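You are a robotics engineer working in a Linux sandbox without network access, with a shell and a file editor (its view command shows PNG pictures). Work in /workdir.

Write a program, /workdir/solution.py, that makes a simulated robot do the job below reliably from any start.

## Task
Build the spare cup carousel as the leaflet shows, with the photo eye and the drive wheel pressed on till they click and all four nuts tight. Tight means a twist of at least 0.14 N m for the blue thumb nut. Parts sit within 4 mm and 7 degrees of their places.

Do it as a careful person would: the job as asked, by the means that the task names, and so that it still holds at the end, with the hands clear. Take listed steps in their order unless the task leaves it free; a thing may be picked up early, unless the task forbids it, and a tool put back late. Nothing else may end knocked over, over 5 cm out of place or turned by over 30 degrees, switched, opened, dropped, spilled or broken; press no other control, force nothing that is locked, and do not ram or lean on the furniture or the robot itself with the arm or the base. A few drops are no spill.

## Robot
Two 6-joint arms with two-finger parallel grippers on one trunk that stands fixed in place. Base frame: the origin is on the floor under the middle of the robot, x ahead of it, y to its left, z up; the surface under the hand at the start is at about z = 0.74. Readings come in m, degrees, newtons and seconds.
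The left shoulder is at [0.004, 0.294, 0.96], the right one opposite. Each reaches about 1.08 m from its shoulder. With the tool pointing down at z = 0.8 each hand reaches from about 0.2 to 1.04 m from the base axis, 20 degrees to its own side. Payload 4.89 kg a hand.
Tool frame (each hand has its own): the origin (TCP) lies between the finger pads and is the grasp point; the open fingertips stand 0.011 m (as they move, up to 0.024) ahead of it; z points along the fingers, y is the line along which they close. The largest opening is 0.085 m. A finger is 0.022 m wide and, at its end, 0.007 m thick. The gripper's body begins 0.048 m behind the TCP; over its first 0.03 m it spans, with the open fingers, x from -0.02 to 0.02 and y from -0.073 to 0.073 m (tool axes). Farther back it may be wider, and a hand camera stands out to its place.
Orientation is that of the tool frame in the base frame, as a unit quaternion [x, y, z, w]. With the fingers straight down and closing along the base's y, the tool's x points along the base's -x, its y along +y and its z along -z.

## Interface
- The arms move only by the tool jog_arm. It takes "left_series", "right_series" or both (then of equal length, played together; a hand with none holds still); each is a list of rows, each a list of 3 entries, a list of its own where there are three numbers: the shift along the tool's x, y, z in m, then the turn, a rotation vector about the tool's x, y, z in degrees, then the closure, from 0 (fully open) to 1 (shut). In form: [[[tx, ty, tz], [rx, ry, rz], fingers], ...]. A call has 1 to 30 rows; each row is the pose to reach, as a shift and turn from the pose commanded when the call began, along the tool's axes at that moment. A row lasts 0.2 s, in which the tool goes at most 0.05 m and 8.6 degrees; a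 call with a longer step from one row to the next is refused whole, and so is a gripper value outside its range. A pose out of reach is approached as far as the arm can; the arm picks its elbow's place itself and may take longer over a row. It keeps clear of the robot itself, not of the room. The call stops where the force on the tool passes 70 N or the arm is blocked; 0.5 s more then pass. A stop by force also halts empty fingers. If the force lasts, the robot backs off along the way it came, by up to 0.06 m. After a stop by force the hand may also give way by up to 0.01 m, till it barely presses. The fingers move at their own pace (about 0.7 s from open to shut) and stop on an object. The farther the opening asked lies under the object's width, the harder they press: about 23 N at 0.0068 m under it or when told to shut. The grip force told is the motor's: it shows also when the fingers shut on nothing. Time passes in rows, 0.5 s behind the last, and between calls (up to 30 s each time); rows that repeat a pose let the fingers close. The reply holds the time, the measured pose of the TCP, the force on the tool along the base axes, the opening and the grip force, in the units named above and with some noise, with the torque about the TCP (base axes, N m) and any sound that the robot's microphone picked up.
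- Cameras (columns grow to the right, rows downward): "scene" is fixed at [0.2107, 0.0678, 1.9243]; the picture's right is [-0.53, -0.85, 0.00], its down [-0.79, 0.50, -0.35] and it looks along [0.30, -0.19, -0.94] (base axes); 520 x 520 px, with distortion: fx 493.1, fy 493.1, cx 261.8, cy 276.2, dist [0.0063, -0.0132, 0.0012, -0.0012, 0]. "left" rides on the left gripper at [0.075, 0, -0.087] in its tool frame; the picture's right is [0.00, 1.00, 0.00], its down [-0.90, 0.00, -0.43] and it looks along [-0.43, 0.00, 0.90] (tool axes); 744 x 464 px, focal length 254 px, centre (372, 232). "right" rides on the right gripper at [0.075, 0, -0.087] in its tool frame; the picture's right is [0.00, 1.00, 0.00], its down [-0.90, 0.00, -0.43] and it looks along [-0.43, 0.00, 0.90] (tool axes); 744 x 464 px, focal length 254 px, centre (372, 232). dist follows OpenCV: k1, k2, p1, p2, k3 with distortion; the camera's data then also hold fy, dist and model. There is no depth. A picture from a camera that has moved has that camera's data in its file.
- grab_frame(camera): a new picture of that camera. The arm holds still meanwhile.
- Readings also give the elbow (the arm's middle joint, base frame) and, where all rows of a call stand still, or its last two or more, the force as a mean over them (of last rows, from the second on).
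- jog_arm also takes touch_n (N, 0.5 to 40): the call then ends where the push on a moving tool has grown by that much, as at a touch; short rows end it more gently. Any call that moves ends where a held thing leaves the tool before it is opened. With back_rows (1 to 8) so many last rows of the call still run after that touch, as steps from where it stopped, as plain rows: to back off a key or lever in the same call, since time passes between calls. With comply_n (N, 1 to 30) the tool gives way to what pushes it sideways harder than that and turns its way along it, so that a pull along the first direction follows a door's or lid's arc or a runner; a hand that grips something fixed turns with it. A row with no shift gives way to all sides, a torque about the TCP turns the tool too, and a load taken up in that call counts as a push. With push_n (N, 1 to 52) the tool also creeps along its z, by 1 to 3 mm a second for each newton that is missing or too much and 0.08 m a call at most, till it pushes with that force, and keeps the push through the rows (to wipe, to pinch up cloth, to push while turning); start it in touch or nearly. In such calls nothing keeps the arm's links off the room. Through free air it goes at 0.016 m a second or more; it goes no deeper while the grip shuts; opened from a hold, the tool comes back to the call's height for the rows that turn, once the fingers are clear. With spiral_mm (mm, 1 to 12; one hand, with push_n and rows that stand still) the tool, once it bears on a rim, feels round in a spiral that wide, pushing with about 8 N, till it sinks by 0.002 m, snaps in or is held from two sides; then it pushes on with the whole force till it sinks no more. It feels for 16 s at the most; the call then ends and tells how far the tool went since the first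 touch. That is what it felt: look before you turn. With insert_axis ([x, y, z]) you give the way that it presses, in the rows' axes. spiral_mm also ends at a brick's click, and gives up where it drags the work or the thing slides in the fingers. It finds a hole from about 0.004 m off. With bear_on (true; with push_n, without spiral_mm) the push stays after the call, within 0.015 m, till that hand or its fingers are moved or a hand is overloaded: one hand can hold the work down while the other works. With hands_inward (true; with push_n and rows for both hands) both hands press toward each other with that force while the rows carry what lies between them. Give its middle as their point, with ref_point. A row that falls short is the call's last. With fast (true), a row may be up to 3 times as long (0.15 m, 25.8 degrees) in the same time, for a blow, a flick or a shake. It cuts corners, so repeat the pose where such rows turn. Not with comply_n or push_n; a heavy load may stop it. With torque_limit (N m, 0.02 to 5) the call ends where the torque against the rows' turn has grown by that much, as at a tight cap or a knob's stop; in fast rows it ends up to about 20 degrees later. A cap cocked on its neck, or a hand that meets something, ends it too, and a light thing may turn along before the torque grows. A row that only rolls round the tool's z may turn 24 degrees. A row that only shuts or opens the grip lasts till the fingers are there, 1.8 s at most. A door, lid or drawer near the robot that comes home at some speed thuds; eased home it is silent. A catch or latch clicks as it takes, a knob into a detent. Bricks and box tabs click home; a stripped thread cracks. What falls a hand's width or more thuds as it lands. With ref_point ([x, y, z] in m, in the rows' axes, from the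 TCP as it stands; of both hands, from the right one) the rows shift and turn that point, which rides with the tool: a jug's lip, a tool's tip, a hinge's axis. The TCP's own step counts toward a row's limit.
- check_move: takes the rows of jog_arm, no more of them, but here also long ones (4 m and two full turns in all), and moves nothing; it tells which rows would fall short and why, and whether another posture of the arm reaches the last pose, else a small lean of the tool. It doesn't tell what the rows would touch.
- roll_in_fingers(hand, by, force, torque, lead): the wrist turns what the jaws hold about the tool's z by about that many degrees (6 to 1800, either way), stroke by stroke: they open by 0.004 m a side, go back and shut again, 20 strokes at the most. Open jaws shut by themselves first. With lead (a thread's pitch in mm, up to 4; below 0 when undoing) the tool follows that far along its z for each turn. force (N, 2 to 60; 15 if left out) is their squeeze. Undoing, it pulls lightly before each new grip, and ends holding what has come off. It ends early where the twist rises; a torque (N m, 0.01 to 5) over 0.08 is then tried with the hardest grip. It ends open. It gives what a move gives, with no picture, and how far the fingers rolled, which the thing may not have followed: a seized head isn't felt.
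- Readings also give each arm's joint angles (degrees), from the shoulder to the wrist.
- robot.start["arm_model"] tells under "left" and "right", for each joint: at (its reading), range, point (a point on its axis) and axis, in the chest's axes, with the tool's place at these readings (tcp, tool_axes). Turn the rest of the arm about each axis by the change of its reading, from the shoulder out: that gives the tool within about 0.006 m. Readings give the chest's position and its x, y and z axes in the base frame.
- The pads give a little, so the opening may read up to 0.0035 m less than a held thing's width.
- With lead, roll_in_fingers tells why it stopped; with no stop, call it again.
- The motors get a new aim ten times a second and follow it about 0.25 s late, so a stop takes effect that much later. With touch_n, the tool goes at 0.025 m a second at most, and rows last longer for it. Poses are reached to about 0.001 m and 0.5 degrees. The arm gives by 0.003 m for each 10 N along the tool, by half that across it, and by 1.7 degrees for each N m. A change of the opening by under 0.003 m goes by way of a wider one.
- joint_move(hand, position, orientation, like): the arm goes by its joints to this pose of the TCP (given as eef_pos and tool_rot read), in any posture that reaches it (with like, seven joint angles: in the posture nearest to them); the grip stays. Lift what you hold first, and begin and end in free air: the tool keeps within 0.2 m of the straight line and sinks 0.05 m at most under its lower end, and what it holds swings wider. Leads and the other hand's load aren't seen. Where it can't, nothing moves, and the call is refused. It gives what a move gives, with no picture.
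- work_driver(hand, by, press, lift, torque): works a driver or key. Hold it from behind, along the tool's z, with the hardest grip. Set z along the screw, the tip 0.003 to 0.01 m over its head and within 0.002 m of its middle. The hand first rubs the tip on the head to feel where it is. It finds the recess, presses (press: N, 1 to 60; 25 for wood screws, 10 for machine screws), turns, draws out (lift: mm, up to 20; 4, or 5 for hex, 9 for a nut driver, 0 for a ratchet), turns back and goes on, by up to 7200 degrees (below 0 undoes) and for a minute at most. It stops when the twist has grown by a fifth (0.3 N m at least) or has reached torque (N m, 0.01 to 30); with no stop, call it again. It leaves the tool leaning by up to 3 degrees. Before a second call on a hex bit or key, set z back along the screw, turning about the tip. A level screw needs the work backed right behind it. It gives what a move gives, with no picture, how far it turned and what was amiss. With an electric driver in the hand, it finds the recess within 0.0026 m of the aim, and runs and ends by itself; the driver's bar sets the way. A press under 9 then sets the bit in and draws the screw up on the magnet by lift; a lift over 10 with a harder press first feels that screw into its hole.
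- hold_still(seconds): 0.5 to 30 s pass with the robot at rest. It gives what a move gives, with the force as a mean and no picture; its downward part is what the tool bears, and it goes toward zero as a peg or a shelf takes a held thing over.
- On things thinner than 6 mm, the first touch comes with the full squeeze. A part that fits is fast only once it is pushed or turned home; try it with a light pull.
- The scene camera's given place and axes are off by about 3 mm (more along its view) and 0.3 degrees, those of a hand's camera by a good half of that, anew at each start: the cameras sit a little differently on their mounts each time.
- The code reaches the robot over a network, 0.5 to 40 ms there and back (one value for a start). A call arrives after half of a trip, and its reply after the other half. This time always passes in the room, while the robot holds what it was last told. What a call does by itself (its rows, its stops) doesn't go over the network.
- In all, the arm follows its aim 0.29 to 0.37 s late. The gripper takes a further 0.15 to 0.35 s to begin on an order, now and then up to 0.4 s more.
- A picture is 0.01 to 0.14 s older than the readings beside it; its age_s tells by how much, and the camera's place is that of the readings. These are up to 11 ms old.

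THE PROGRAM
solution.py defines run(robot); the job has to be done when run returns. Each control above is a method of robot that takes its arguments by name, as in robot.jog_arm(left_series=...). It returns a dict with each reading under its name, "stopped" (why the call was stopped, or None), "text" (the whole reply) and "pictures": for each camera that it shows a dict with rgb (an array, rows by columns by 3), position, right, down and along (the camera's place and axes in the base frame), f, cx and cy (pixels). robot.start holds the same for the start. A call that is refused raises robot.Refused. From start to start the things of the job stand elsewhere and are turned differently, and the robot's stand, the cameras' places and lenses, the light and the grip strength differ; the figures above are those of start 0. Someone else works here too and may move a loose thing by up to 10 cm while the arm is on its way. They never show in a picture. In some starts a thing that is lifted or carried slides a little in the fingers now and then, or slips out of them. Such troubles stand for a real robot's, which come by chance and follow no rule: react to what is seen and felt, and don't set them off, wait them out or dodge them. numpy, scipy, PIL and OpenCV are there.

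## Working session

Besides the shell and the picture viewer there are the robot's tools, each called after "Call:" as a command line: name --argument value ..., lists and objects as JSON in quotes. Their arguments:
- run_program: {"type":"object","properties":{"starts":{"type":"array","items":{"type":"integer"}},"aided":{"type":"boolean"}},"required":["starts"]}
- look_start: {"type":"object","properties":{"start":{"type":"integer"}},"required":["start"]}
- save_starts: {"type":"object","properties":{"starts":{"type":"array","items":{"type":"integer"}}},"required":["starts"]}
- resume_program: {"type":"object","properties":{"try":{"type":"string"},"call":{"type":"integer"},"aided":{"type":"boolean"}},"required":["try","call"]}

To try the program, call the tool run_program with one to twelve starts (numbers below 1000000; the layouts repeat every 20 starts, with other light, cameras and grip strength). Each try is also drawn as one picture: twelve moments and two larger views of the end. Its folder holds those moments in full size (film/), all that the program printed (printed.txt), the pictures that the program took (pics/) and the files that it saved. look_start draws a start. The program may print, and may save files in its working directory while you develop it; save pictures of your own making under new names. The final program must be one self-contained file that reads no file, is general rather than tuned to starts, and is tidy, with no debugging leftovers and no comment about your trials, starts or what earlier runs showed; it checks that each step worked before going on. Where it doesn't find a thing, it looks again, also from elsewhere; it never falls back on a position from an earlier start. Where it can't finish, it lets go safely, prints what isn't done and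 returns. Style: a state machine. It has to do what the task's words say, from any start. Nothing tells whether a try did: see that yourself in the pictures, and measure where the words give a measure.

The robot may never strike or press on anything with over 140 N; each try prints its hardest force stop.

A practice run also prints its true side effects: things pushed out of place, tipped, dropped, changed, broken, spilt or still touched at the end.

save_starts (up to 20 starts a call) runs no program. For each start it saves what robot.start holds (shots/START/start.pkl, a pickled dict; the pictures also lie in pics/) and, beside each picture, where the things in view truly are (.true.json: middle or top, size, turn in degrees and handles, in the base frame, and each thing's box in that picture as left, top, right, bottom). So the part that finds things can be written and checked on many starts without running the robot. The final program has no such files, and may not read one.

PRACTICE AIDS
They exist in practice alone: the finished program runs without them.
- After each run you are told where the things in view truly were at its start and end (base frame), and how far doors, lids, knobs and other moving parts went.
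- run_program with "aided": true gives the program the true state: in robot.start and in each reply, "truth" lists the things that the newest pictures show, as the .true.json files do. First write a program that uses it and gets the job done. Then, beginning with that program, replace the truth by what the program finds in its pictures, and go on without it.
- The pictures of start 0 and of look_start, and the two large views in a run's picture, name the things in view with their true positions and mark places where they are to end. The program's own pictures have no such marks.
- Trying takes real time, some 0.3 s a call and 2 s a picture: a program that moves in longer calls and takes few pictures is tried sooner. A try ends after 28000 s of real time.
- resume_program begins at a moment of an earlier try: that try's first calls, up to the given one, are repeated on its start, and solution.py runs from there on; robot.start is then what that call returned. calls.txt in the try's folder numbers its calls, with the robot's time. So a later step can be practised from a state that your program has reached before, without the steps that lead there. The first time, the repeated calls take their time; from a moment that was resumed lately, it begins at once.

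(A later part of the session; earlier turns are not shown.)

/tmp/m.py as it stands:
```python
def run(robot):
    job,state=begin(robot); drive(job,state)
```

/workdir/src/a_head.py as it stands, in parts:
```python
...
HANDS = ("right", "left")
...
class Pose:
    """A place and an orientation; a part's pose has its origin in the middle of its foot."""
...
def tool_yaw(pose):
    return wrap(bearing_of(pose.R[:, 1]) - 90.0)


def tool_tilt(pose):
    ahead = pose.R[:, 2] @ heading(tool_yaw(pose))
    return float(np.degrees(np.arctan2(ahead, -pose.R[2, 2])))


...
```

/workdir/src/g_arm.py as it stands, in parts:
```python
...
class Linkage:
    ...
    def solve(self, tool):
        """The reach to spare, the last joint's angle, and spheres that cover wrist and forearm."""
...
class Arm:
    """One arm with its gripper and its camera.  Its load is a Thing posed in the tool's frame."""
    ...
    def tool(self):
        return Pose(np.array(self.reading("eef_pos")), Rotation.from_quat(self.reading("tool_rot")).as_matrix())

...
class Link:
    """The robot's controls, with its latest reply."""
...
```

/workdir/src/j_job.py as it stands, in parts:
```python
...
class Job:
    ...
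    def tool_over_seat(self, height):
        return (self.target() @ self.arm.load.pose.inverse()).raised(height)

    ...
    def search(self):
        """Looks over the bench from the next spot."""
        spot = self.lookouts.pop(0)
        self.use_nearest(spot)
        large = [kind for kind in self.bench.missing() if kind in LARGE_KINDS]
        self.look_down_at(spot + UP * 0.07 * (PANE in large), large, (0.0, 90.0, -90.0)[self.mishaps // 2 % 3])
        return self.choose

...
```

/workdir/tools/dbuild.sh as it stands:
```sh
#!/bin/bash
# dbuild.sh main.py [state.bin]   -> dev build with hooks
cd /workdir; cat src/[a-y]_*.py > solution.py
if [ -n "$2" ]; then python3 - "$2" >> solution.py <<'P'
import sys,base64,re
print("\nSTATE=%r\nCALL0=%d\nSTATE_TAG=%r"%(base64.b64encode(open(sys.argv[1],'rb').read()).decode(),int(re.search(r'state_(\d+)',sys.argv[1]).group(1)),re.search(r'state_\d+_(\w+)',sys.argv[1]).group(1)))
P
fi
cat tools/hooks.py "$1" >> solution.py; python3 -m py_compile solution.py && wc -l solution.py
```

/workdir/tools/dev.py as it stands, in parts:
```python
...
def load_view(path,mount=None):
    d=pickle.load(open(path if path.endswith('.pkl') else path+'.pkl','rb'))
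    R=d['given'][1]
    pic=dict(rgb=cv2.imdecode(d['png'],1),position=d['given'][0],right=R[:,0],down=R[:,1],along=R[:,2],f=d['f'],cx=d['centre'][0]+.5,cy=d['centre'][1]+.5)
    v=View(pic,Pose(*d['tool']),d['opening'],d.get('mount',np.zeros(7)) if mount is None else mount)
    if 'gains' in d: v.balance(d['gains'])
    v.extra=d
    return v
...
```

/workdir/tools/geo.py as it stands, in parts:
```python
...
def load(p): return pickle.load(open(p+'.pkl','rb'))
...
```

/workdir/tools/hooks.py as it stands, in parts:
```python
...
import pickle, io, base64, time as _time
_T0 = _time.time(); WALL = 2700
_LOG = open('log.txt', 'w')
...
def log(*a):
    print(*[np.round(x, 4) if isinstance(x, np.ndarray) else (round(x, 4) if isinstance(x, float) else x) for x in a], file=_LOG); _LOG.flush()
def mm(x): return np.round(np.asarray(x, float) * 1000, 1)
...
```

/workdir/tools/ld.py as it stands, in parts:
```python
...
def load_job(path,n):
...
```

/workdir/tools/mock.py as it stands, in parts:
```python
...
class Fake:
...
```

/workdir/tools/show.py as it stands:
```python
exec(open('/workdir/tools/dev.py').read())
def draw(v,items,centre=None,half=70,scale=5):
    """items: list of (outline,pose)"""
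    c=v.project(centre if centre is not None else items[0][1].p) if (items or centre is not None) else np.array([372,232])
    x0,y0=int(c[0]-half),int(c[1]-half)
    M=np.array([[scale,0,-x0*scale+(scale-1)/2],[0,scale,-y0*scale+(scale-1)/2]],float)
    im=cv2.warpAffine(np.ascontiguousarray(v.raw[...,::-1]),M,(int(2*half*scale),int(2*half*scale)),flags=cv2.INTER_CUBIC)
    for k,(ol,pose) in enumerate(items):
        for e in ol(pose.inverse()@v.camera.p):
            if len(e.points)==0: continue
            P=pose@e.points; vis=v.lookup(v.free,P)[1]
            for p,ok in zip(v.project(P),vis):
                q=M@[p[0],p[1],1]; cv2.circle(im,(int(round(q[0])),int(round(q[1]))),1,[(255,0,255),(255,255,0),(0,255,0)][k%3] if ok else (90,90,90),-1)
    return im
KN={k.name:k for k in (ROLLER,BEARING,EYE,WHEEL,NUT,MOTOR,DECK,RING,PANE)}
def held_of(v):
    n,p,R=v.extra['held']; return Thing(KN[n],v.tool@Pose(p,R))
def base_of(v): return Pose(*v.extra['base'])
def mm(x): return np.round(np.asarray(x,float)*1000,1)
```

```bash
cd /workdir && sed -i 's/^out=..$/out=""; cur="?"/' tools/sum.sh; cat /tmp/t6.py; (timeout 560 python3 /tmp/t6.py 0 2 4 6 8 10 12 14 16 18 > /tmp/o1.txt 2>&1 & timeout 560 python3 /tmp/t6.py 1 3 5 7 9 11 13 15 17 19 > /tmp/o2.txt 2>&1; wait); cat /tmp/o1.txt /tmp/o2.txt | cut -c1-220
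```

```text
exec(open('/workdir/tools/mock.py').read())
for n in map(int,sys.argv[1:]):
    r,j=make(n,len(sys.argv)<4); t0=time.time(); j.run(j.choose)
    z=np.array([x[1:] for x in j.z])
    print(n,' '.join(j.out),f'| rows {r.rows} calls {r.calls} {time.time()-t0:.0f}s route {max(j.rt):.1f}s leaf {j.leafscore:.2f} rollerz {z[:6,1].mean()*1000:.0f}',flush=True)
Mishap: the ball roller doesn't go in
0 ro | rows 101 calls 13 3s route 1.3s leaf 0.89 rollerz 34
Mishap: the ball roller doesn't go in
2 roL | rows 88 calls 13 3s route 1.3s leaf 0.79 rollerz 35
Mishap: the ball roller doesn't go in
4 ro | rows 92 calls 13 3s route 1.3s leaf 1.51 rollerz 48
Mishap: the ball roller doesn't go in
6 ro | rows 88 calls 12 3s route 1.3s leaf 0.92 rollerz 44
Mishap: the ball roller doesn't go in
8 ro | rows 95 calls 13 4s route 1.7s leaf 0.66 rollerz 40
Mishap: the ball roller doesn't go in
10 ro | rows 102 calls 13 3s route 1.4s leaf 1.11 rollerz 31
Mishap: the ball roller doesn't go in
12 ro | rows 94 calls 13 4s route 1.6s leaf 1.11 rollerz 32
Mishap: the ball roller doesn't go in
14 ro | rows 92 calls 13 5s route 1.9s leaf 0.95 rollerz 37
Mishap: the ball roller doesn't go in
16 ro | rows 90 calls 12 4s route 1.9s leaf 0.99 rollerz 44
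Mishap: the ball roller doesn't go in
18 roL | rows 77 calls 12 4s route 1.4s leaf 0.76 rollerz 46
Mishap: the ball roller doesn't go in
1 ro | rows 90 calls 12 3s route 1.5s leaf 1.30 rollerz 41
Mishap: the ball roller doesn't go in
3 ro | rows 83 calls 12 3s route 1.3s leaf 0.96 rollerz 43
Mishap: the ball roller doesn't go in
5 +nut ro | rows 80 calls 12 3s route 1.3s leaf 1.10 rollerz 46
Mishap: the ball roller doesn't go in
7 ro | rows 87 calls 12 3s route 1.4s leaf 1.00 rollerz 45
Mishap: the ball roller doesn't go in
9 +nut ro | rows 86 calls 12 3s route 1.4s leaf 0.80 rollerz 40
Mishap: the ball roller doesn't go in
11 ro | rows 82 calls 12 3s route 1.4s leaf 1.02 rollerz 47
Mishap: the ball roller doesn't go in
13 ro | rows 90 calls 12 3s route 1.4s leaf 2.80 rollerz 34
Mishap: the ball roller doesn't go in
15 +nut ro | rows 89 calls 12 4s route 1.8s leaf 1.88 rollerz 44
Mishap: the ball roller doesn't go in
17 ro | rows 98 calls 12 4s route 1.8s leaf 1.45 rollerz 46
Mishap: the ball roller doesn't go in
19 roL | rows 85 calls 12 4s route 1.5s leaf 0.88 rollerz 40
```

```bash
cd /workdir && grep -n -A3 "def \(insert\|catch\|lower\|aim\)" tools/mock.py | cut -c1-200
```

```text
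22:    def aim(s): return s.catch if s.goal.kind is NUT else s.insert
23-    def check(s): s.todo.pop(0); s.turns=s.mishaps=s.steps=0; return s.choose
24-    def recover(s): return None
25-    def grasp(s):
```

```bash
cd /workdir && sed -i '22s/.*/    def aim(s): return s.lower\n    def catch(s):\n        with suppress(Failure): Job.catch(type("X",(),dict(arm=s.arm,goal=s.goal,try_again=None,screw=None))())\n        s.arm.move(s.tool_over_seat(0.0057)); return s.screw/' tools/mock.py; (timeout 560 python3 /tmp/t6.py 0 2 4 6 8 10 12 14 16 18 > /tmp/o1.txt 2>&1 & timeout 560 python3 /tmp/t6.py 1 3 5 7 9 11 13 15 17 19 > /tmp/o2.txt 2>&1; wait); cat /tmp/o1.txt /tmp/o2.txt | cut -c1-200
```

```text
The carousel is built.
0 ro ro ro ro ro ro be ey mo wh deL ri nu nu nu nu pa pa pa | rows 1916 calls 222 64s route 2.2s leaf 0.89 rollerz 35
The carousel is built.
2 roL roL roL roL roL ro be ey mo wh deL riL nuL nuL nu nuR12* nu pa* paL pa* paL pa | rows 2145 calls 254 61s route 1.7s leaf 0.79 rollerz 38
The carousel is built.
4 ro ro ro ro ro ro be ey moR-36* mo wh deL riL nuL nuL nuL nuL pa pa pa | rows 1907 calls 230 57s route 2.0s leaf 1.51 rollerz 37
The carousel is built.
6 ro ro ro ro ro ro be ey mo wh de ri nu nu nu nu pa pa pa | rows 1779 calls 215 63s route 2.3s leaf 0.92 rollerz 35
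The carousel is built.
8 ro ro ro ro ro ro be ey mo wh deL riL nuL nuL nuL nuL pa pa pa | rows 1880 calls 221 66s route 2.7s leaf 0.66 rollerz 37
The carousel is built.
10 ro ro ro ro ro roR24 be ey mo wh deL ri nuL nuL nuL nu paR-12 paR12 pa | rows 1999 calls 223 61s route 2.4s leaf 1.11 rollerz 38
The carousel is built.
12 ro ro ro ro ro ro be ey mo whR12 deL ri nuL nuL nu nuR12* nu paR-12 paR12 pa | rows 1972 calls 229 56s route 2.1s leaf 1.11 rollerz 35
The carousel is built.
14 ro ro ro ro ro ro be ey moR12* mo wh deL ri nu nuL nuL nu paR-12 paR12 pa | rows 2018 calls 231 58s route 1.9s leaf 0.95 rollerz 34
The carousel is built.
16 ro ro ro ro ro ro be ey mo wh deL ri nu nu nu nuL pa pa pa | rows 1883 calls 222 53s route 1.9s leaf 0.99 rollerz 40
The carousel is built.
1 ro ro ro ro ro ro be ey mo wh deL riL nuL nuL nuL nuL pa pa pa | rows 1867 calls 220 63s route 2.4s leaf 1.30 rollerz 35
The carousel is built.
3 ro ro ro ro ro roR12 be ey mo wh deL riL nuL nuL nuL nuL pa pa pa | rows 1790 calls 217 60s route 2.1s leaf 0.96 rollerz 35
The carousel is built.
5 +nut ro ro ro ro ro ro be ey mo wh deL riL nuL nuL nuL nu pa* paL paR12 pa | rows 1937 calls 231 61s route 2.5s leaf 1.10 rollerz 35
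The carousel is built.
7 ro ro ro ro roR12 roR12 be ey mo wh deL riL nuL nuL nuL nu pa pa pa | rows 1795 calls 219 61s route 2.2s leaf 1.00 rollerz 39
The carousel is built.
9 +nut ro ro ro ro ro ro be ey mo wh de ri nu nu nu nu pa pa pa | rows 1765 calls 218 65s route 2.2s leaf 0.80 rollerz 35
The carousel is built.
11 ro ro ro ro ro ro be ey mo wh deL riL nuL nuL nuL nuL paL paL pa | rows 1864 calls 221 61s route 2.6s leaf 1.02 rollerz 38
The carousel is built.
13 ro ro ro ro ro ro be ey mo wh deL riL nuL nuL nuL nu pa pa pa | rows 1830 calls 219 55s route 1.9s leaf 2.80 rollerz 35
The carousel is built.
15 +nut ro ro ro ro ro ro be ey mo wh deL riL nuL nuL nuL nuL pa pa pa | rows 1868 calls 218 56s route 2.0s leaf 1.88 rollerz 37
The carousel is built.
17 ro ro ro ro ro ro be ey mo wh de ri nu nu nu nu pa pa pa | rows 1811 calls 219 54s route 2.0s leaf 1.45 rollerz 38
```

```bash
cd /workdir && sed -i 's/WALL = 2700/WALL = 3000/' tools/hooks.py && tools/dbuild.sh /tmp/m.py
```

```text
2169 solution.py
```

Call:
run_program --starts '[42,54,57,59]'

```text
start 42: the program ran to its end; ended at 1488 s after 466 calls; force stops 0; side effects: none; picture: runs/018_start42/film.png
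truly, at the start (base frame, m): yellow ball roller middle [0.607, -0.247, 0.76], turned -177.0 degrees; yellow ball roller middle [0.653, -0.241, 0.76], turned 167.0 degrees; yellow ball roller middle [0.643, -0.396, 0.76], turned 10.0 degrees; yellow ball roller middle [0.533, -0.1, 0.76], turned 21.0 degrees; yellow ball roller middle [0.562, -0.284, 0.76], turned -57.0 degrees; yellow ball roller middle [0.64, -0.115, 0.76], turned -163.0 degrees; ball bearing middle [0.578, -0.172, 0.747], turned 30.0 degrees; green gear motor middle [0.629, -0.064, 0.757], turned -177.0 degrees; carousel deck middle [0.721, 0.505, 0.758], turned -88.0 degrees; hub ring middle [0.802, -0.128, 0.746], turned 116.0 degrees; curved drum pane middle [0.795, -0.232, 0.825], turned 0.0 degrees; curved drum pane middle [0.795, -0.268, 0.825], turned 0.0 degrees; curved drum pane middle [0.795, -0.304, 0.825], turned 0.0 degrees; red photo eye middle [0.512, 0.294, 0.747], turned 59.0 degrees; orange drive wheel middle [0.656, -0.182, 0.747], turned -103.0 degrees; blue thumb nut middle [0.79, -0.377, 0.747], turned -80.0 degrees
truly, at the end (base frame, m): carousel deck middle [0.695, 0.125, 0.796], turned -89.0 degrees; hub ring middle [0.695, 0.126, 0.801], turned 91.0 degrees; curved drum pane middle [0.753, 0.23, 0.875], turned 151.0 degrees; curved drum pane middle [0.795, -0.268, 0.825], turned 0.0 degrees; curved drum pane middle [0.896, 0.118, 0.837], turned 86.0 degrees; red photo eye middle [0.695, 0.124, 0.801], turned 45.0 degrees; blue thumb nut middle [0.663, 0.092, 0.814], turned -104.0 degrees; blue thumb nut middle [0.729, 0.093, 0.814], turned 99.0 degrees; blue thumb nut middle [0.727, 0.158, 0.814], turned 76.0 degrees; blue thumb nut middle [0.662, 0.157, 0.814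], turned -46.0 degrees; carousel leaflet middle [1.014, 0.029, 0.873], turned -91.0 degrees
Mishap: the thumb nut is no longer where it was
Mishap: the drum pane doesn't go in
Mishap: the right arm has no clear way
Mishap: the right arm has no clear way
Mishap: the right arm has no clear way
Mishap: the right arm has no clear way
Mishap: the right arm has no clear way
Mishap: the right arm has no clear way
Mishap: the right arm has no clear way
Mishap: the right arm has no clear way
Mishap: the right arm has no clear way
Mishap: the right arm has no clear way
Mishap: the right arm has no clear way
Mishap: the right arm has no clear way
Not done: drum pane, drum pane

start 54: the program ran to its end; ended at 2874 s after 1288 calls; force stops 0; side effects: none; picture: runs/018_start54/film.png
truly, at the start (base frame, m): yellow ball roller middle [0.672, -0.493, 0.76], turned 52.0 degrees; yellow ball roller middle [0.6, -0.362, 0.76], turned 52.0 degrees; yellow ball roller middle [0.531, -0.444, 0.76], turned 1.0 degrees; yellow ball roller middle [0.608, -0.314, 0.76], turned -74.0 degrees; yellow ball roller middle [0.603, -0.463, 0.76], turned 132.0 degrees; yellow ball roller middle [0.912, -0.345, 0.76], turned 155.0 degrees; ball bearing middle [0.555, -0.115, 0.747], turned -87.0 degrees; green gear motor middle [0.683, -0.377, 0.757], turned 85.0 degrees; carousel deck middle [0.693, 0.399, 0.758], turned 77.0 degrees; hub ring middle [0.794, -0.203, 0.746], turned 30.0 degrees; curved drum pane middle [0.795, -0.332, 0.825], turned 0.0 degrees; curved drum pane middle [0.795, -0.368, 0.825], turned 0.0 degrees; curved drum pane middle [0.795, -0.404, 0.825], turned 0.0 degrees; red photo eye middle [0.553, -0.353, 0.747], turned 124.0 degrees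; orange drive wheel middle [0.587, -0.251, 0.747], turned 174.0 degrees; blue thumb nut middle [0.723, -0.473, 0.747], turned -35.0 degrees
truly, at the end (base frame, m): yellow ball roller middle [0.752, 0.123, 0.772], turned 97.0 degrees; yellow ball roller middle [0.81, 0.025, 0.772], turned -134.0 degrees; yellow ball roller middle [0.912, -0.345, 0.76], turned 155.0 degrees; ball bearing middle [0.555, -0.115, 0.747], turned -87.0 degrees; green gear motor middle [0.683, -0.377, 0.757], turned 85.0 degrees; carousel deck middle [0.693, 0.399, 0.758], turned 77.0 degrees; hub ring middle [0.794, -0.203, 0.746], turned 30.0 degrees; curved drum pane middle [0.795, -0.332, 0.825], turned 0.0 degrees; curved drum pane middle [0.795, -0.368, 0.825], turned 0.0 degrees; curved drum pane middle [0.795, -0.404, 0.825], turned 0.0 degrees; blue thumb nut middle [0.723, -0.473, 0.747], turned -35.0 degrees; blue thumb nut middle [0.533, -0.21, 0.747], turned 153.0 degrees; blue thumb nut middle [0.585, 0.184, 0.747], turned -78.0 degrees; blue thumb nut middle [0.823, 0.186, 0.747], turned 111.0 degrees
Not done: ball roller, bearing, photo eye, gear motor, drive wheel, deck, hub ring, thumb nut, thumb nut, thumb nut, thumb nut, drum pane, drum pane, drum pane

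start 57: the program ran to its end; ended at 1351 s after 374 calls; force stops 0; side effects: none; picture: runs/018_start57/film.png
truly, at the start (base frame, m): yellow ball roller middle [0.429, -0.326, 0.76], turned -91.0 degrees; yellow ball roller middle [0.589, -0.556, 0.76], turned 180.0 degrees; yellow ball roller middle [0.427, -0.461, 0.76], turned 12.0 degrees; yellow ball roller middle [0.363, -0.132, 0.76], turned -148.0 degrees; yellow ball roller middle [0.43, -0.536, 0.76], turned -173.0 degrees; yellow ball roller middle [0.521, -0.424, 0.76], turned 122.0 degrees; ball bearing middle [0.697, -0.132, 0.747], turned -134.0 degrees; green gear motor middle [0.409, -0.223, 0.757], turned -91.0 degrees; carousel deck middle [0.598, 0.307, 0.758], turned -99.0 degrees; hub ring middle [0.561, -0.266, 0.746], turned -179.0 degrees; curved drum pane middle [0.645, -0.382, 0.825], turned 0.0 degrees; curved drum pane middle [0.645, -0.418, 0.825], turned 0.0 degrees; curved drum pane middle [0.645, -0.454, 0.825], turned 0.0 degrees; red photo eye middle [0.489, -0.353, 0.747], turned 4.0 degrees; orange drive wheel middle [0.421, -0.146, 0.747], turned -63.0 degrees; blue thumb nut middle [0.728, -0.519, 0.747], turned 84.0 degrees
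truly, at the end (base frame, m): yellow ball roller middle [0.603, -0.125, 0.772], turned -136.0 degrees; yellow ball roller middle [0.66, -0.025, 0.772], turned -149.0 degrees; yellow ball roller middle [0.487, -0.125, 0.772], turned -113.0 degrees; yellow ball roller middle [0.429, -0.026, 0.772], turned -164.0 degrees; ball bearing middle [0.545, -0.026, 0.785], turned -71.0 degrees; green gear motor middle [0.545, -0.092, 0.769], turned -90.0 degrees; carousel deck middle [0.545, -0.026, 0.796], turned -91.0 degrees; hub ring middle [0.546, -0.026, 0.801], turned 89.0 degrees; curved drum pane middle [0.607, 0.076, 0.875], turned 149.0 degrees; curved drum pane middle [0.664, -0.028, 0.875], turned 89.0 degrees; curved drum pane middle [0.602, -0.131, 0.875], turned 29.0 degrees; red photo eye middle [0.545, -0.026, 0.801], turned 18.0 degrees; orange drive wheel middle [0.545, -0.079, 0.783], turned -18.0 degrees; blue thumb nut middle [0.577, -0.059, 0.814], turned 16.0 degrees; blue thumb nut middle [0.512, -0.058, 0.814], turned -54.0 degrees; blue thumb nut middle [0.513, 0.007, 0.814], turned 51.0 degrees
The carousel is built.

start 59: the program ran to its end; ended at 1802 s after 791 calls; force stops 0; side effects: none; picture: runs/018_start59/film.png
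truly, at the start (base frame, m): yellow ball roller middle [0.637, -0.032, 0.76], turned 173.0 degrees; yellow ball roller middle [0.725, -0.16, 0.76], turned -167.0 degrees; yellow ball roller middle [0.587, -0.212, 0.76], turned -16.0 degrees; yellow ball roller middle [0.725, -0.314, 0.76], turned -19.0 degrees; yellow ball roller middle [1.0, -0.171, 0.76], turned -147.0 degrees; yellow ball roller middle [0.615, -0.149, 0.76], turned 142.0 degrees; ball bearing middle [0.713, -0.025, 0.747], turned -128.0 degrees; green gear motor middle [0.674, -0.216, 0.757], turned 98.0 degrees; carousel deck middle [0.737, 0.552, 0.758], turned 108.0 degrees; hub ring middle [0.866, -0.055, 0.746], turned 135.0 degrees; curved drum pane middle [0.845, -0.182, 0.825], turned 0.0 degrees; curved drum pane middle [0.845, -0.218, 0.825], turned 0.0 degrees; curved drum pane middle [0.845, -0.254, 0.825], turned 0.0 degrees; red photo eye middle [0.652, -0.294, 0.747], turned 43.0 degrees; orange drive wheel middle [0.867, -0.368, 0.747], turned -132.0 degrees; blue thumb nut middle [0.599, 0.103, 0.747], turned 57.0 degrees
truly, at the end (base frame, m): yellow ball roller middle [0.735, 0.003, 0.752], turned -141.0 degrees; yellow ball roller middle [0.7, -0.127, 0.76], turned -131.0 degrees; yellow ball roller middle [0.587, -0.212, 0.76], turned -16.0 degrees; yellow ball roller middle [0.725, -0.314, 0.76], turned -19.0 degrees; yellow ball roller middle [1.0, -0.171, 0.76], turned -147.0 degrees; yellow ball roller middle [0.615, -0.149, 0.76], turned 142.0 degrees; ball bearing middle [0.713, -0.026, 0.747], turned -128.0 degrees; green gear motor middle [0.674, -0.216, 0.757], turned 98.0 degrees; carousel deck middle [0.737, 0.552, 0.758], turned 108.0 degrees; hub ring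 middle [0.866, -0.055, 0.746], turned 135.0 degrees; curved drum pane middle [0.845, -0.182, 0.825], turned 0.0 degrees; curved drum pane middle [0.845, -0.218, 0.825], turned 0.0 degrees; curved drum pane middle [0.845, -0.254, 0.825], turned 0.0 degrees; red photo eye middle [0.652, -0.294, 0.747], turned 43.0 degrees; orange drive wheel middle [0.867, -0.368, 0.747], turned -132.0 degrees; blue thumb nut middle [0.599, 0.103, 0.747], turned 57.0 degrees
Mishap: the ball roller slipped out of the fingers
Mishap: the ball roller slipped out of the fingers
Mishap: the ball roller slipped out of the fingers
Not done: ball roller, ball roller, ball roller, ball roller, ball roller, ball roller, bearing, photo eye, gear motor, drive wheel, deck, hub ring, thumb nut, thumb nut, thumb nut, thumb nut, drum pane, drum pane, drum pane
```

```bash
cd /workdir; tools/sum.sh runs/018_start42 | tail -9 | cut -c1-900; echo; tools/sum.sh runs/018_start57 | tail -3 | cut -c1-400; grep -h leaflet runs/018*/log.txt
```

```text
nut12 l0 (587,304) h[-0.3 -0.3 0]0.46 t[-0.2 -0.5 6] r720 r720 r618 s[0.2 -0.2 0] 0.0 0.85
nut13 l0 (868,10) h[1 -0.3 0]0.6 t[-0.2 -0.6 5.8] r720 r720 r607 s[0.1 -0.3 0] 0.0 0.78
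nut14 l0 (587,-168) FAIL the thumb nut is no longer where it was <search>
nut14 r0 (789,-375) h[0.2 0.9 0]0.62 t[-0.9 0.4 5.6] r720 r720 r607 s[0.4 -0.1 0] 0.0 0.74 <turn_deck>
nut15 r12 (973,-277) 0S [855.7 -103.3 740]
nut15 r0 (854,-102) h[-0.3 0.6 0]0.48 t[-0.1 -0.4 6.1] r720 r720 r617 s[0.5 0 0] 0.0 0.76 <turn_deck> d0.0 0.92
pane16 r0 (794,-239) 0S [755.6 14.8 795.1] h[0.7 -0.1 -1.7][-0.5 0.4 -1.2]0.83 d0.0 0.9 t[-1.2 0.9 19.8] h[-0.4 0.7 0.3][-0.2 0 -0.2]0.86 d0.1 0.87 t[-1.3 1.4 19.4] h[0.1 0.1 0.9][0 0 0.2]0.85 d0.1 0.85 t[-0.2 1.6 18.6] h[0.1 0.1 -0.7][0 0.1 -0.1]0.83 d0.1 0.84 t[-1 2.1 19.2] h[-0.2 -0.3 -0.1][0 -0.1 0.1]0.83 d0.2 0.87 t[0.7 0.1 19.5] h[-0.1 0 -0.1][0 -0.3 -0.3]0.8 d0.3 0.9 t[-0.2 -0.8 1.1]
pane16 l0 (756,14) h[0.2 0.6 0.8][0 0.4 0.5]0.81 d0.0 0.95 t[0.4 0.2 17.2] h[0.2 -0.3 -0.2][0.1 0 -0.1]0.8 d-0.3 0.93 t[0.8 -0.5 17.1] h[0.3 0.2 0.3][0 0 0]0.79 d-0.2 0.94 t[-0.1 0.5 -0.7] d-0.3 0.94 s[0.1 0.4 0] -0.1 0.59
pane17 r24 (795,-310) h[-1.7 2.2 2.1][-1.3 -1.7 0.6]0.68 d-0.0 0.85 t[-3.1 0.7 18.7] h[0 0.5 1.5][-0.3 -1.2 0.6]0.65 d0.2 0.84 t[-4.5 0.7 19.1] h[0 -0.5 0.2][0.2 0.4 0]0.65 d0.2 0.86 t[-3.3 1.6 17.4] h[-0.2 0.1 -0.1][-0.1 -0.3 -0.1]0.66 d0.2 0.81 t[-3.1 2.3 18] h[0.4 0.4 0.3][-0.1 0.1 0.1]0.66 d0.3 0.81 t[-5.8 1.6 17.5] h[-0.2 -0.3 -0.2][0.2 0 0.1]0.65 d0.3 0.84 t[-4 -0.7 17.4] h[0.1 0.2 -0.1][-0.2 -0.1 -0.4]0.66 d0.4 0.82 t[-2.7 2.4 17.9] h[-0.1 -0.5 0.7][0 -0.7 0.6]0.58 d0.4 0.83 t[-6.4 0.9 18.4] h[0.2 0.2 -0.2][0 0.3 -0.2]0.6 d0.4 0.83 t[-5.6 -0.5 18.1] h[0 0 0.2][0.1 0.5 -0.4]0.66 d0.5 0.82 t[-4.3 -0.9 17] FAIL the drum pane doesn't go in <put_back> FAIL the right arm has no clear way <put_back> FAIL the right arm has no clear way <put_back> FAIL the right arm has no clear way <put_back> FAIL the right arm has no clear way <put_back> FAIL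 the right arm has no clear way <put_back> FAI

pane16 r0 (645,-389) h[-0.4 -1.7 -1.1][-0.1 -0.1 -0.1]0.89 d-1.6 0.87 t[-0.3 0.6 19.3] h[-2 0.8 0.3][-0.2 -0.8 -0.2]0.89 d-1.5 0.91 t[1.4 -0.3 1.1] d-1.5 0.88 s[0.9 0.1 0] -0.0 0.57
pane17 r0 (642,-424) h[-0.7 -1.6 3.7][0.3 0.3 0.6]0.83 d-1.5 0.89 t[0.2 0.4 13.8] h[-0.5 0.7 0.8][-0.1 -0.1 0]0.78 d-1.5 0.88 t[1.2 0.1 12.8] h[-1.6 0.1 -3.1][0.2 -1.1 -0.2]0.82 d-1.4 0.87 t[1.1 0.1 -1.5] d-1.3 0.9 s[0.6 0.2 0] 0.7 0.51
pane18 r0 (643,-460) h[0.6 -0.3 2.1][0.1 0.8 0.1]0.8 d-1.4 0.92 t[0.8 -0.2 15.8] h[-0.1 0.1 -0.3][0 -0.2 -0.4]0.79 d-1.2 0.92 t[-0.2 -1.2 -1.5] d-1.2 0.92 s[0 -1.4 0] -0.1 0.58 <finish>
leaflet [224.5 -92.7 740. ] 0
leaflet [243.9  56.5 740. ] 6
leaflet [212.1 -75.7 740. ] 0
leaflet [252.  -33.7 740. ] 6
```

```bash
cd /workdir && sed -n 20,52p runs/018_start54/log.txt | grep -v "#" | cut -c1-140 | head -24; tools/sum.sh runs/018_start54 | cut -c1-330 | head -8; grep -c PIC runs/018_start54/log.txt; tail -12 runs/018_start54/log.txt | cut -c1-160
```

```text
deck NONE
deck NONE
cal [-0.1  0.9 -1.8  2.  -1.1  1.5 -0.2] [695.6  23.4  -0. ] 0.12 0.99
leaflet [243.9  56.5 740. ] 6
     deck [692.5 398.9 740. ] 167 1.4 0.76
     hub ring [ 794.5 -204.3  740. ] 30 1.4 1.0
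     drum pane [ 794.1 -411.8  745. ] -90 0.9 0.98
     drum pane [ 793.6 -376.2  745. ] -90 0.9 0.92
     drum pane [ 795.4 -341.1  745. ] -90 0.7 0.97
     ball roller [ 673.  -493.7  740. ] 0 1.2 0.89
     ball roller [ 607.5 -313.3  740. ] 0 1.3 0.71
     ball roller [ 604.3 -464.4  740. ] 0 1.3 0.88
     ball roller [ 598.9 -364.4  740. ] 0 1.4 0.59
     bearing [ 555.7 -115.6  740. ] 0 1.1 0.63
     photo eye [ 554.3 -354.   740. ] 0 1.3 0.69
     gear motor [ 684.6 -377.8  740. ] 86 1.2 0.68
     drive wheel [ 587.8 -252.3  740. ] 0 0.9 0.99
     thumb nut [ 724.5 -473.7  740. ] 0 1.3 1.0
     thumb nut [ 533.8 -210.8  740. ] 0 1.0 0.9
     ball roller [ 531.3 -445.   740. ] 0 1.2 0.91
     thumb nut [823.3 185.2 740. ] 0 1.1 0.86
     thumb nut [584.6 183.4 740. ] 0 1.4 0.99
     ball roller [ 914.2 -344.4  740. ] 0 1.5 0.94
missing [] []
 s[1.5 -0.9 0] 2.1 0.99 cal1.0 ddeck NONE ddeck NONE cal0.99
roll0 r0 (607,-313) h[-0.4 -1.2 0]0.78 t[-0.1 -0.1 0] s[0.4 0.4 0] 0.0 0.53
roll1 r0 (601,-362) h[1.4 -0.9 0]0.8 t[-0.3 -0.2 0] s[0.3 -0.3 0] 0.0 0.61
roll2 r0 (531,-445) h[0.9 -1.5 0]0.71 t[0.7 -0.6 0.2] s[0.7 0 0] 0.0 0.66
roll3 r0 (605,-464) h[1.4 -1.4 0]0.74 t[0.6 0.3 -0.4] s[1.6 1 0] 0.0 0.66
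roll4 r0 (674,-493) h[0.7 -0.8 0]0.79 t[0.7 0 0.4] s[1.3 -0.2 0] 0.0 0.66
roll5 r0 (914,-344) <give_up>
322
  #1279 2853s jog_ r n2  p[ 912.  -346.1  821.2] F[ 0.3 -0.2 -0.3] T[-0.02 -0.01 -0.01] w41.8 g0 
  #1280 2859s jog_ r n27  p[ 915.3 -344.9  847.1] F[ 0.6 -0.3 -0.1] T[0.   0.02 0.01] w41.8 g0 
  #1281 2861s jog_ r n5  p[ 912.5 -345.1  824.6] F[ 0.2 -0.8  0.7] T[ 0.01 -0.02  0.01] w41.8 g0 
  #1282 PIC right
-- approach ball roller 5
  #1283 2862s jog_ r n2  p[ 912.5 -345.3  824.7] F[0.2 0.2 0.3] T[0.   0.   0.02] w41.8 g0 
  #1284 2868s jog_ r n26  p[ 913.2 -347.   901.1] F[-1.1 -0.3  1.4] T[0.01 0.   0.  ] w41.8 g0 
  #1285 2870s jog_ r n6  p[ 913.7 -347.1  822.9] F[ 0.5  0.4 -0.4] T[-0.01 -0.01 -0.01] w41.8 g0 
  #1286 PIC right
-- give_up ball roller 5
  #1287 2871s jog_ r n2  p[ 913.6 -347.2  822.7] F[-0.3 -0.6 -0.5] T[ 0.02 -0.03  0.03] w56.9 g0 
  #1288 2874s jog_ r n8  p[ 912.4 -346.   902.9] F[0.3 0.5 0.3] T[ 0.03 -0.01 -0.02] w56.9 g0 
```

```bash
cd /workdir && grep -v "^     " runs/018_start59/log.txt | grep -v "#.*PIC" | sed -n 18,100p | cut -c1-175 | grep -v "^-- choose" | head -70
```

```text
deck NONE
  #18 48s jog_ r n21  p[690.2 192.1 904.3] F[-0.3 -0.3 -0.5] T[ 0.   -0.03  0.04] w85.3 g0 
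  #20 52s jog_ r n19  p[727.1 155.4 947.7] F[ 0.1 -0.6 -0.4] T[-0.01  0.02  0.  ] w85.3 g0 
  #22 57s jog_ r n19  p[752.  122.1 901.3] F[0.3 0.8 0.3] T[ 0.01 -0.01  0.01] w85.3 g0 
cal [ 1.   1.4 -4.7  4.1  0.3  1.4 -1.7] [ 7.450e+02  1.733e+02 -1.000e-01] 0.06 0.99
leaflet [252.  -33.7 740. ] 6
missing [] []
plan left tilt 0 cost 1.23 from [635.7 -34.  740. ] lean 0 FINAL
-- approach ball roller 0
  #24 66s jog_ r n29  p[ 400.8 -520.3 1046.9] F[0.1 1.3 0.2] T[ 0.01  0.02 -0.02] w85.3 g0 
  #25 68s jog_ l n2  p[ 401.9  521.7 1049.6] F[ 1.1  0.2 -0.5] T[ 0.01  0.02 -0.01] w41.7 g0 
  #26 74s jog_ l n26  p[633.7 -35.8 823.6] F[ 0.4 -0.7  0.5] T[ 0.   -0.03 -0.04] w41.7 g0 
-- grasp ball roller 0
  #28 75s jog_ l n2  p[639.1 -32.  810. ] F[-0.2  0.2 -1.2] T[ 0.01  0.02 -0.02] w41.7 g0 
  #29 77s jog_ l n6 {'touch_n': 5} p[638.6 -30.8 781.8] F[ 0.2  0.5 -0.9] T[-0.01 -0.03  0.01] w41.7 g0 
  #30 78s jog_ l n2  p[638.9 -30.9 782. ] F[ 0.8 -0.1  0.7] T[ 0.01 -0.01 -0.02] w24.0 g29 
-- carry ball roller 0
  #31 83s jog_ l n26  p[765.1  86.9 830.3] F[0.3 0.7 0.1] T[0.02 0.02 0.  ] w0.1 g24 stopped in row 17 (left hand): the held thing left the tool; the commanded pose is now the
FAIL the ball roller slipped out of the fingers
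-- recover ball roller 0
  #32 85s jog_ l n5  p[762.6  87.2 869.4] F[-0.8  0.7  0.4] T[-0.03  0.   -0.02] w0.1 g23 
-- search ball roller 0
  #33 87s jog_ l n2  p[763.1  87.1 869.4] F[-0.2  0.1 -0.2] T[ 0.03 -0.02 -0.03] w84.7 g0 
  #34 89s jog_ l n8  p[763.   85.3 930.4] F[-0.3  0.2 -0.4] T[-0.02 -0.03  0.  ] w84.7 g0 
missing [] [('ball roller', array([722.9,  18. , 752. ]), 90.0)]
-- inspect ball roller 0
  #36 91s jog_ l n2  p[763.   85.3 930.4] F[0.3 0.2 0.6] T[-0.01 -0.02 -0.01] w40.3 g0 
  #37 96s jog_ l n21  p[734.9   2.5 813.1] F[-0.2 -0.2  0.5] T[ 0.02 -0.01 -0.04] w40.3 g0 
  #39 101s jog_ l n20  p[735.8   4.2 811.3] F[-0.1 -0.1 -0.1] T[ 0.   -0.01 -0.01] w40.3 g0 
  #41 106s jog_ l n20  p[728.7  10.9 811.7] F[0.5 0.  0.1] T[ 0.   -0.03  0.  ] w40.3 g0 
lies [735.7   2.8 752. ] 90.0 -52 0.82 True
plan left tilt 0 cost 0.75 from [ 725.5 -162.3  740. ] lean 0 STOPOVER [ 697.3 -114.7  739.9]
-- approach ball roller 0
  #43 111s jog_ l n2  p[728.7  10.9 811.7] F[-0.5 -0.1  0.5] T[ 0.   -0.03 -0.04] w42.3 g0 
  #44 116s jog_ l n24  p[ 723.6 -162.4  824.4] F[-0.7  0.1  0.3] T[ 0.01 -0.02  0.  ] w42.3 g0 
-- grasp ball roller 0
  #46 118s jog_ l n2  p[ 726.7 -161.   808.7] F[-1.  -1.1  0.5] T[-0.01 -0.02 -0.03] w42.3 g0 
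  #47 120s jog_ l n6 {'touch_n': 5} p[ 727.5 -159.8  780.9] F[ 0.   0.1 -0.7] T[-0.02  0.01  0.02] w42.3 g0 
  #48 121s jog_ l n2  p[ 724.2 -161.6  782.1] F[ 0.1  0.5 -0.1] T[-0.04  0.    0.01] w42.3 g0 
  #49 122s jog_ l n2  p[ 725.8 -161.1  782.1] F[ 0.   0.6 -0.1] T[ 0.   -0.01 -0.02] w42.3 g0 
  #50 123s jog_ l n2  p[ 725.7 -160.4  782.3] F[-0.2 -0.4  0.4] T[ 0.02 -0.01  0.04] w23.6 g28 
-- carry ball roller 0
  #51 126s jog_ l n10  p[ 695.5 -115.2  789.1] F[-0.4 -0.2 -0.1] T[ 0.02  0.02 -0.02] w23.6 g29 
-- set_down ball roller 0
  #52 127s jog_ l n4 {'touch_n': 3} p[ 698.3 -114.9  782.3] F[-1.  -0.4  0. ] T[0.01 0.   0.02] w23.6 g28 stopped in row 4 (left hand): TOUCH
-- release ball roller 0
above 0.3
  #53 129s jog_ l n2  p[ 698.3 -115.   782.3] F[-0.2 -0.4  0. ] T[ 0.06  0.   -0.01] w42.2 g0 
  #54 130s jog_ l n5  p[ 698.  -113.6  824.4] F[-0.2  0.  -0.4] T[-0.01  0.01 -0.02] w42.2 g0 
-- inspect ball roller 0
  #55 137s jog_ l n29  p[ 401.9  518.8 1051.1] F[0.1 0.4 0.2] T[-0.02 -0.02 -0.02] w42.2 g0 
  #56 138s jog_ r n2  p[ 400.8 -520.3 1046.8] F[-1.   0.6  0.3] T[-0.01  0.   -0.04] w39.7 g0 
  #57 144s jog_ r n24  p[ 695.2 -113.8  819. ] F[0.5 0.  1.1] T[-0.01 -0.04 -0.02] w39.7 g0 
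  #59 149s jog_ r n20  p[ 699.3 -117.2  821.2] F[ 0.2 -0.8  0.4] T[-0.01 -0.01 -0.02] w39.7 g0 
  #61 154s jog_ r n20  p[ 697.7 -114.   820.9] F[ 0.6 -0.4  1.3] T[-0.01  0.02 -0.01] w39.7 g0 
lies [ 697.7 -115.   760. ] 0.0 0 0.63 True
plan right tilt 0 cost 0.53 from [ 697.7 -115.   740. ] lean 0 STOPOVER [ 697.3 -114.7  739.9]
-- approach ball roller 0
  #63 159s jog_ r n2  p[ 697.7 -113.9  820.9] F[ 0.3  0.7 -0.3] T[ 0.    0.   -0.01] w41.5 g0 
  #64 164s jog_ r n22  p[ 698.9 -115.   823.9] F[-0.3 -0.8  0.3] T[ 0.   -0.01  0.02] w41.5 g0 
-- grasp ball roller 0
  #66 166s jog_ r n2  p[ 696.8 -115.3  808.9] F[ 0.7  1.1 -0.3] T[0.01 0.   0.03] w41.5 g0 
  #67 167s jog_ r n6 {'touch_n': 5} p[ 699.3 -115.4  782.1] F[-0.5  0.  -0.7] T[ 0.01 -0.01 -0.03] w41.5 g0 
  #68 169s jog_ r n2  p[ 699.3 -115.5  782.1] F[-0.6  0.8  0.5] T[0.02 0.01 0.  ] w23.5 g29 
-- carry ball roller 0
  #69 171s jog_ r n6  p[ 698.8 -113.8  788.7] F[ 0.9  0.4 -0.5] T[ 0.    0.   -0.02] w23.5 g29 
-- set_down ball roller 0
  #70 173s jog_ r n4 {'touch_n': 3} p[ 697.9 -114.1  782.1] F[0.1 0.4 1.1] T[-0.03 -0.03  0.  ] w23.5 g29 stopped in row 4 (right hand): TOUCH
-- release ball roller 0
above 0.1
```

```bash
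cd /workdir && cat > /tmp/a17.py <<'EOF'
import glob,re,sys,numpy as np
for d in sorted(sum([glob.glob(a) for a in sys.argv[1:]],[])):
    L=open(d+'/log.txt').read().split('\n'); n=None; out=''
    for i,l in enumerate(L):
        m=re.match(r'-- \w+ drum pane (\d+)',l)
        if m: n=int(m.group(1))
        if n is None: continue
        if l.startswith('plan'):
            a=np.radians(-60 if 'STOP' in l else (60,0,-60)[n-16]); out+=f"\n{d[5:]} {n}{'S' if 'STOP' in l else ' '} {l.split()[1][0]}{l.split()[3]}:"
        if l.startswith(('touch','seen')):
            v=np.array(re.search(r'\[(.*?)\]',l).group(1).split(),float); r,t=v[0]*np.cos(a)+v[1]*np.sin(a),-v[0]*np.sin(a)+v[1]*np.cos(a)
            if l[0]=='s': out+=f' SEEN({r:.1f},{t:.1f})'; continue
            g=lambda s,k:np.array(re.search(k+r'\[(.*?)\]',s).group(1).split(),float)
            nx=L[i+1] if 'push_n' in L[i+1] else L[i+2] if 'push_n' in L[i+2] else None
            e=''
            if nx:
                F,T=g(nx,' F'),g(nx,' T'); dz=g(nx,' p')[2]-g(L[i-1],' p')[2]; e=f' d{dz:.0f}'
            out+=f' ({r:.1f},{t:.1f},{v[2]:.0f}{e})'
    print(out,end='')
EOF
python3 /tmp/a17.py runs/014_start22 'runs/01[78]*' runs/013_start1; echo; grep -n -A12 -m1 -- "-- aim drum pane 17" runs/018_start42/log.txt | cut -c1-330
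```

```text
013_start1 16  r0: (0.6,0.4,19 d-0) (0.0,-0.8,19 d-0) (0.6,-0.7,18 d-0) (1.2,0.7,19 d-0) (-1.4,1.5,19 d-0) (-0.2,-0.8,1) SEEN(-0.1,-1.2)
013_start1 17  r0: (-0.2,0.3,-2) SEEN(0.5,-0.8)
013_start1 18  r0: (-0.6,0.5,0) SEEN(1.0,-1.1)
014_start22 16S r0: (-0.1,-0.2,19 d-19)
014_start22 16  l0:
014_start22 16S r0:
014_start22 16S r0: (3.6,1.7,30 d-0) (3.8,0.2,29 d-0) (4.4,1.6,28 d0) (4.6,1.3,29 d-0) (4.3,-0.2,28 d0) (4.3,0.3,28 d0) (4.1,2.9,28 d-0) (4.2,0.3,30 d-0) (4.3,-0.4,30 d-0) (4.6,2.0,30 d0)
014_start22 16  l0:
014_start22 16  l0:
014_start22 16  l-12:
014_start22 16S r0: (-0.5,-0.8,-2)
014_start22 16  l0:
017_start0 16  r0: (-0.5,0.4,19 d-0) (-0.5,-0.4,19 d-0) (1.8,-2.5,0) SEEN(1.2,-1.5)
018_start42 16S r0: (-1.4,-0.6,20 d-0) (-1.9,-0.4,19 d-0) (-1.5,0.6,19 d-0) (-2.3,0.2,19 d-0) (0.3,0.7,20 d-0) (0.6,-0.6,1)
018_start42 16  l0: (0.4,-0.2,17 d-0) (-0.0,-0.9,17 d-1) (0.4,0.3,-1) SEEN(0.4,0.1)
018_start42 17  r24: (-3.1,0.7,19 d-0) (-4.5,0.7,19 d-2) (-3.3,1.6,17 d-0) (-3.1,2.3,18 d-0) (-5.8,1.6,18 d0) (-4.0,-0.7,17 d-0) (-2.7,2.4,18 d-0) (-6.4,0.9,18 d-0) (-5.6,-0.5,18 d-0) (-4.3,-0.9,17 d-0)
018_start57 16  r0: (0.4,0.6,19 d-0) (0.4,-1.4,1) SEEN(0.5,-0.7)
018_start57 17  r0: (0.2,0.4,14 d-0) (1.2,0.1,13 d-1) (1.1,0.1,-2) SEEN(0.6,0.2)
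018_start57 18  r0: (0.6,0.6,16 d-0) (0.9,-0.8,-2) SEEN(1.2,-0.7)
771:-- aim drum pane 17
772-  #412 PIC right
773-held [-1.7  2.2  2.1] [-1.3 -1.7  0.6] 0.68
774-deck [-0.6 -1.3  0. ] yaw -0.0 0.85
775-  #413 1407s jog_ r n2  p[819.6 120.2 970.6] F[-0.2  0.1 -2.3] T[ 0.02 -0.01 -0.01] w5.2 g30 
776-  #414 1408s jog_ r n2  p[818.9 121.6 969.2] F[ 0.1 -0.1 -0.5] T[0.01 0.01 0.02] w5.2 g30 
777-  #415 1410s jog_ r n8 {'touch_n': 4} p[819.2 120.4 966.9] F[-0.1  0.1 -0.1] T[0.03 0.02 0.01] w5.2 g30 stopped in row 4 (right hand): TOUCH
778-touch [-3.1  0.7 18.7] [ 0.3  1.1 -0. ]
779--- insert drum pane 17
780-  #416 1412s jog_ r n10 {'push_n': 6} p[819.9 121.5 966.8] F[ 0.2 -1.   5.3] T[ 0.19  0.08 -0.03] w5.2 g30 
781--- try_again drum pane 17
782-above 18.6
783-  #417 1413s jog_ r n2  p[818.5 120.8 971.1] F[-0.8  0.  -1.4] T[ 0.02 -0.01 -0.04] w5.2 g30 
```

```bash
cd /workdir && cat tools/ld.py | head -30; cat > /tmp/a18.py <<'EOF'
exec(open('/workdir/tools/ld.py').read())
f=sorted(glob.glob('runs/018_start42/state_*_aim.bin'))
for s in f[-3:]:
    j=load_job(s,2); a=j.arm; n=int(s.split('_')[-2]); v=load_view(f'runs/018_start42/v{n+1:03d}')
    g=j.tool_over_seat(0.0215)
    print(s,a.name,'pic pose spare',mm(a.linkage.solve(v.tool)[0]),'goal',mm(a.linkage.solve(g)[0]),mm(g.p),round(tool_tilt(g)),round(tool_yaw(g)),'seat',mm(a.linkage.solve(j.tool_over_seat(0))[0]))
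for n in (412,418,424,430):
    v=load_view(f'runs/018_start42/v{n:03d}'); print(n,mm(v.tool.p),mm(a.linkage.solve(v.tool)[0]),round(tool_tilt(v.tool),1),round(tool_yaw(v.tool),1))
EOF
python3 /tmp/a18.py; grep -n -B3 -A8 -m1 -- "-- aim drum pane 16" runs/018_start42/log.txt | cut -c1-300
```

```text
exec(open('/workdir/tools/mock.py').read())
import io
def load_job(path,n):
    r=Fake(n); link=Link(r)
    class U(pickle.Unpickler):
        def persistent_load(self, k):
            return link if k == 'LINK' else PLACES[k[1]] if isinstance(k, tuple) else globals()[k]
        def find_class(self,m,k):
            return globals()[k] if k in globals() and not m.startswith('numpy') else super().find_class(m,k)
    j=MJ.__new__(MJ); j.__dict__.update(U(open(path,'rb')).load()); r.job=j; j.out=[]; j.rt=[]; j.z=[]; j.verbose=True
    return r,j
def why(bench,arm,kind,tool,without=None):
    obs=bench.obstacles(without=without)
    b=arm.bodies(tool,kind.width+0.018); tall=obs[obs[:,2]>(b[:,2]-b[:,3]).min()-0.0005]
    rooms=[bench.clearance(b[i:i+1],tall) if len(tall) else 1 for i in range(len(b))]; i=int(np.argmin(rooms))
    s,roll,_=arm.linkage.solve(tool)
    return f"spare {s*1000:.0f}/{arm.linkage.solve(tool.raised(kind.hover))[0]*1000:.0f} roll {roll:.0f} room {rooms[i]*1000:.0f} body{i}/{len(b)}"
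624-  #342 1277s jog_ r n2  p[ 792.5 -239.7  895. ] F[0.4 0.4 0.1] T[-0.04 -0.02  0.03] w4.9 g29 
625--- carry drum pane 16
626-  #343 1284s jog_ r n28  p[755.4  14.7 970.9] F[-0.1  0.  -0.7] T[-0.01 -0.02 -0.01] w4.9 g30 
627:-- aim drum pane 16
628-  #344 PIC right
629-held [ 0.7 -0.1 -1.7] [-0.5  0.4 -1.2] 0.83
630-deck [-0.6 -1.   0. ] yaw 0.0 0.9
631-  #345 1286s jog_ r n3  p[754.4  13.2 965.2] F[-0.3  0.5 -2. ] T[0.02 0.02 0.  ] w4.9 g29 
632-  #346 1287s jog_ r n2  p[754.3  13.9 965. ] F[-0.7  0.7 -0.5] T[-0.02  0.   -0.01] w4.9 g30 
633-  #347 1288s jog_ r n9 {'touch_n': 4} p[753.5  14.3 963.3] F[-0.3 -1.1  1.3] T[ 0.02 -0.03  0.03] w4.9 g30 stopped in row 3 (right hand): TOUCH
634-touch [-1.2  0.9 19.8] [0.2 0.2 0. ]
635--- insert drum pane 16Traceback (most recent call last):
  File "/tmp/a18.py", line 4, in <module>
    j=load_job(s,2); a=j.arm; n=int(s.split('_')[-2]); v=load_view(f'runs/018_start42/v{n+1:03d}')
                       ^^^^^
AttributeError: 'tuple' object has no attribute 'arm'
```

```bash
cd /workdir && sed -i 's/j=load_job(s,2);/r,j=load_job(s,2);/' /tmp/a18.py && python3 /tmp/a18.py; grep -h -o "short[^|]\{0,120\}" runs/018_start42/log.txt | sort | uniq -c | head -5
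```

```text
runs/018_start42/state_343_aim.bin right pic pose spare 56.8 goal 57.6 [755.5  14.  966.6] 0 30 seat 64.4
runs/018_start42/state_384_aim.bin left pic pose spare 151.7 goal 152.9 [755.2 233.  966.2] 0 -30 seat 160.7
runs/018_start42/state_411_aim.bin right pic pose spare 8.2 goal 9.2 [821.5 119.2 968.4] 24 90 seat 14.7
412 [821.5 119.7 972.6] 8.2 23.6 89.5
418 [818.5 120.8 971.1] 8.2 21.7 89.9Traceback (most recent call last):
  File "/tmp/a18.py", line 8, in <module>
    v=load_view(f'runs/018_start42/v{n:03d}'); print(n,mm(v.tool.p),mm(a.linkage.solve(v.tool)[0]),round(tool_tilt(v.tool),1),round(tool_yaw(v.tool),1))
  File "<string>", line 18, in load_view
FileNotFoundError: [Errno 2] No such file or directory: 'runs/018_start42/v424.pkl'
```

```bash
cd /workdir && cat > /tmp/a18.py <<'EOF'
exec(open('/workdir/tools/ld.py').read())
import re
for d in sorted(glob.glob('runs/01[3-8]_*')):
    n=int(d.split('start')[1])%20; r=Fake(n); A={h:Arm(Link(r),h) for h in HANDS}; out=[]
    for m in re.finditer(r'#(\d+) PIC (\w+)',open(d+'/log.txt').read()):
        e=pickle.load(open(f'{d}/v{int(m.group(1)):03d}.pkl','rb')); t=Pose(*e['tool'])
        out.append((round(A[m.group(2)].linkage.solve(t)[0]*1000,1),m.group(2)[0],round(tool_tilt(t))))
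    print(d[5:],sorted(set(out))[:5])
L=A['right'].linkage; print(L.upper,L.fore,L.wrist,L.hand,L.offset,L.root)
EOF
python3 /tmp/a18.py | sed 's/np.float64//g; s/[()]//g'; grep -h -i -o ".\{40\}reach.\{60\}" runs/01[3-8]*/log.txt | sort | uniq -c | head -5
```

```text
013_start1 [21.2, 'r', 0, 28.8, 'r', 0, 28.9, 'r', 0, 29.2, 'r', -1, 29.6, 'r', 0]
013_start2 [-3.1, 'l', -10, -3.0, 'l', -10, 0.8, 'l', -10, 1.8, 'l', -10, 2.2, 'l', -10]
013_start7 [12.5, 'l', 0, 88.0, 'r', 2, 88.8, 'r', 1, 89.5, 'r', 1, 91.9, 'r', 1]
013_start8 [19.5, 'l', 0, 55.4, 'l', 0, 67.8, 'l', 0, 89.8, 'r', 1, 90.5, 'r', 0]
014_start22 [-1.8, 'l', -10, -1.5, 'l', -10, -0.3, 'l', -10, -0.2, 'l', -10, -0.1, 'l', -10]
014_start24 [70.9, 'r', 0, 76.2, 'r', 0, 100.2, 'r', 0, 102.1, 'r', 2, 104.2, 'r', -10]
014_start34 [11.7, 'r', -10, 14.2, 'r', 12, 31.5, 'r', 0, 32.2, 'r', -1, 39.7, 'r', 0]
014_start39 [0.7, 'r', 0, 1.1, 'r', 0, 2.3, 'r', 0, 2.6, 'r', 0, 2.8, 'r', -10]
015_start0 [64.9, 'r', -10, 126.9, 'l', 0, 156.7, 'r', 0, 176.7, 'r', 0, 179.5, 'r', 0]
015_start1 [1.6, 'r', -10, 63.0, 'r', -10, 64.1, 'r', 0, 64.9, 'r', 0, 65.1, 'r', 0]
016_start0 [-1.0, 'r', -10, 80.0, 'r', -45, 90.6, 'r', -45, 97.6, 'r', -45, 100.7, 'r', 0]
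017_start0 [46.0, 'r', -1, 56.4, 'r', 0, 56.8, 'r', 0, 57.8, 'r', 0, 188.9, 'r', 0]
018_start42 [3.6, 'r', 20, 3.8, 'r', 20, 3.8, 'r', 21, 4.2, 'r', -10, 4.2, 'r', 21]
018_start54 [15.4, 'r', -10, 30.3, 'r', 0, 30.4, 'r', 0, 39.1, 'r', 0, 39.5, 'r', 0]
018_start57 [6.0, 'r', 0, 88.4, 'r', 0, 106.4, 'r', 0, 117.9, 'r', 0, 119.7, 'r', -1]
018_start59 [1.8, 'r', -10, 4.2, 'r', 0, 17.5, 'r', 0, 18.2, 'r', 0, 28.6, 'l', 0]
0.42499936704883645 0.3919682560452001 0.10007177999999996 0.24209999999999998 0.13400025 [ 0.0599 -0.4201  0.96  ]
```

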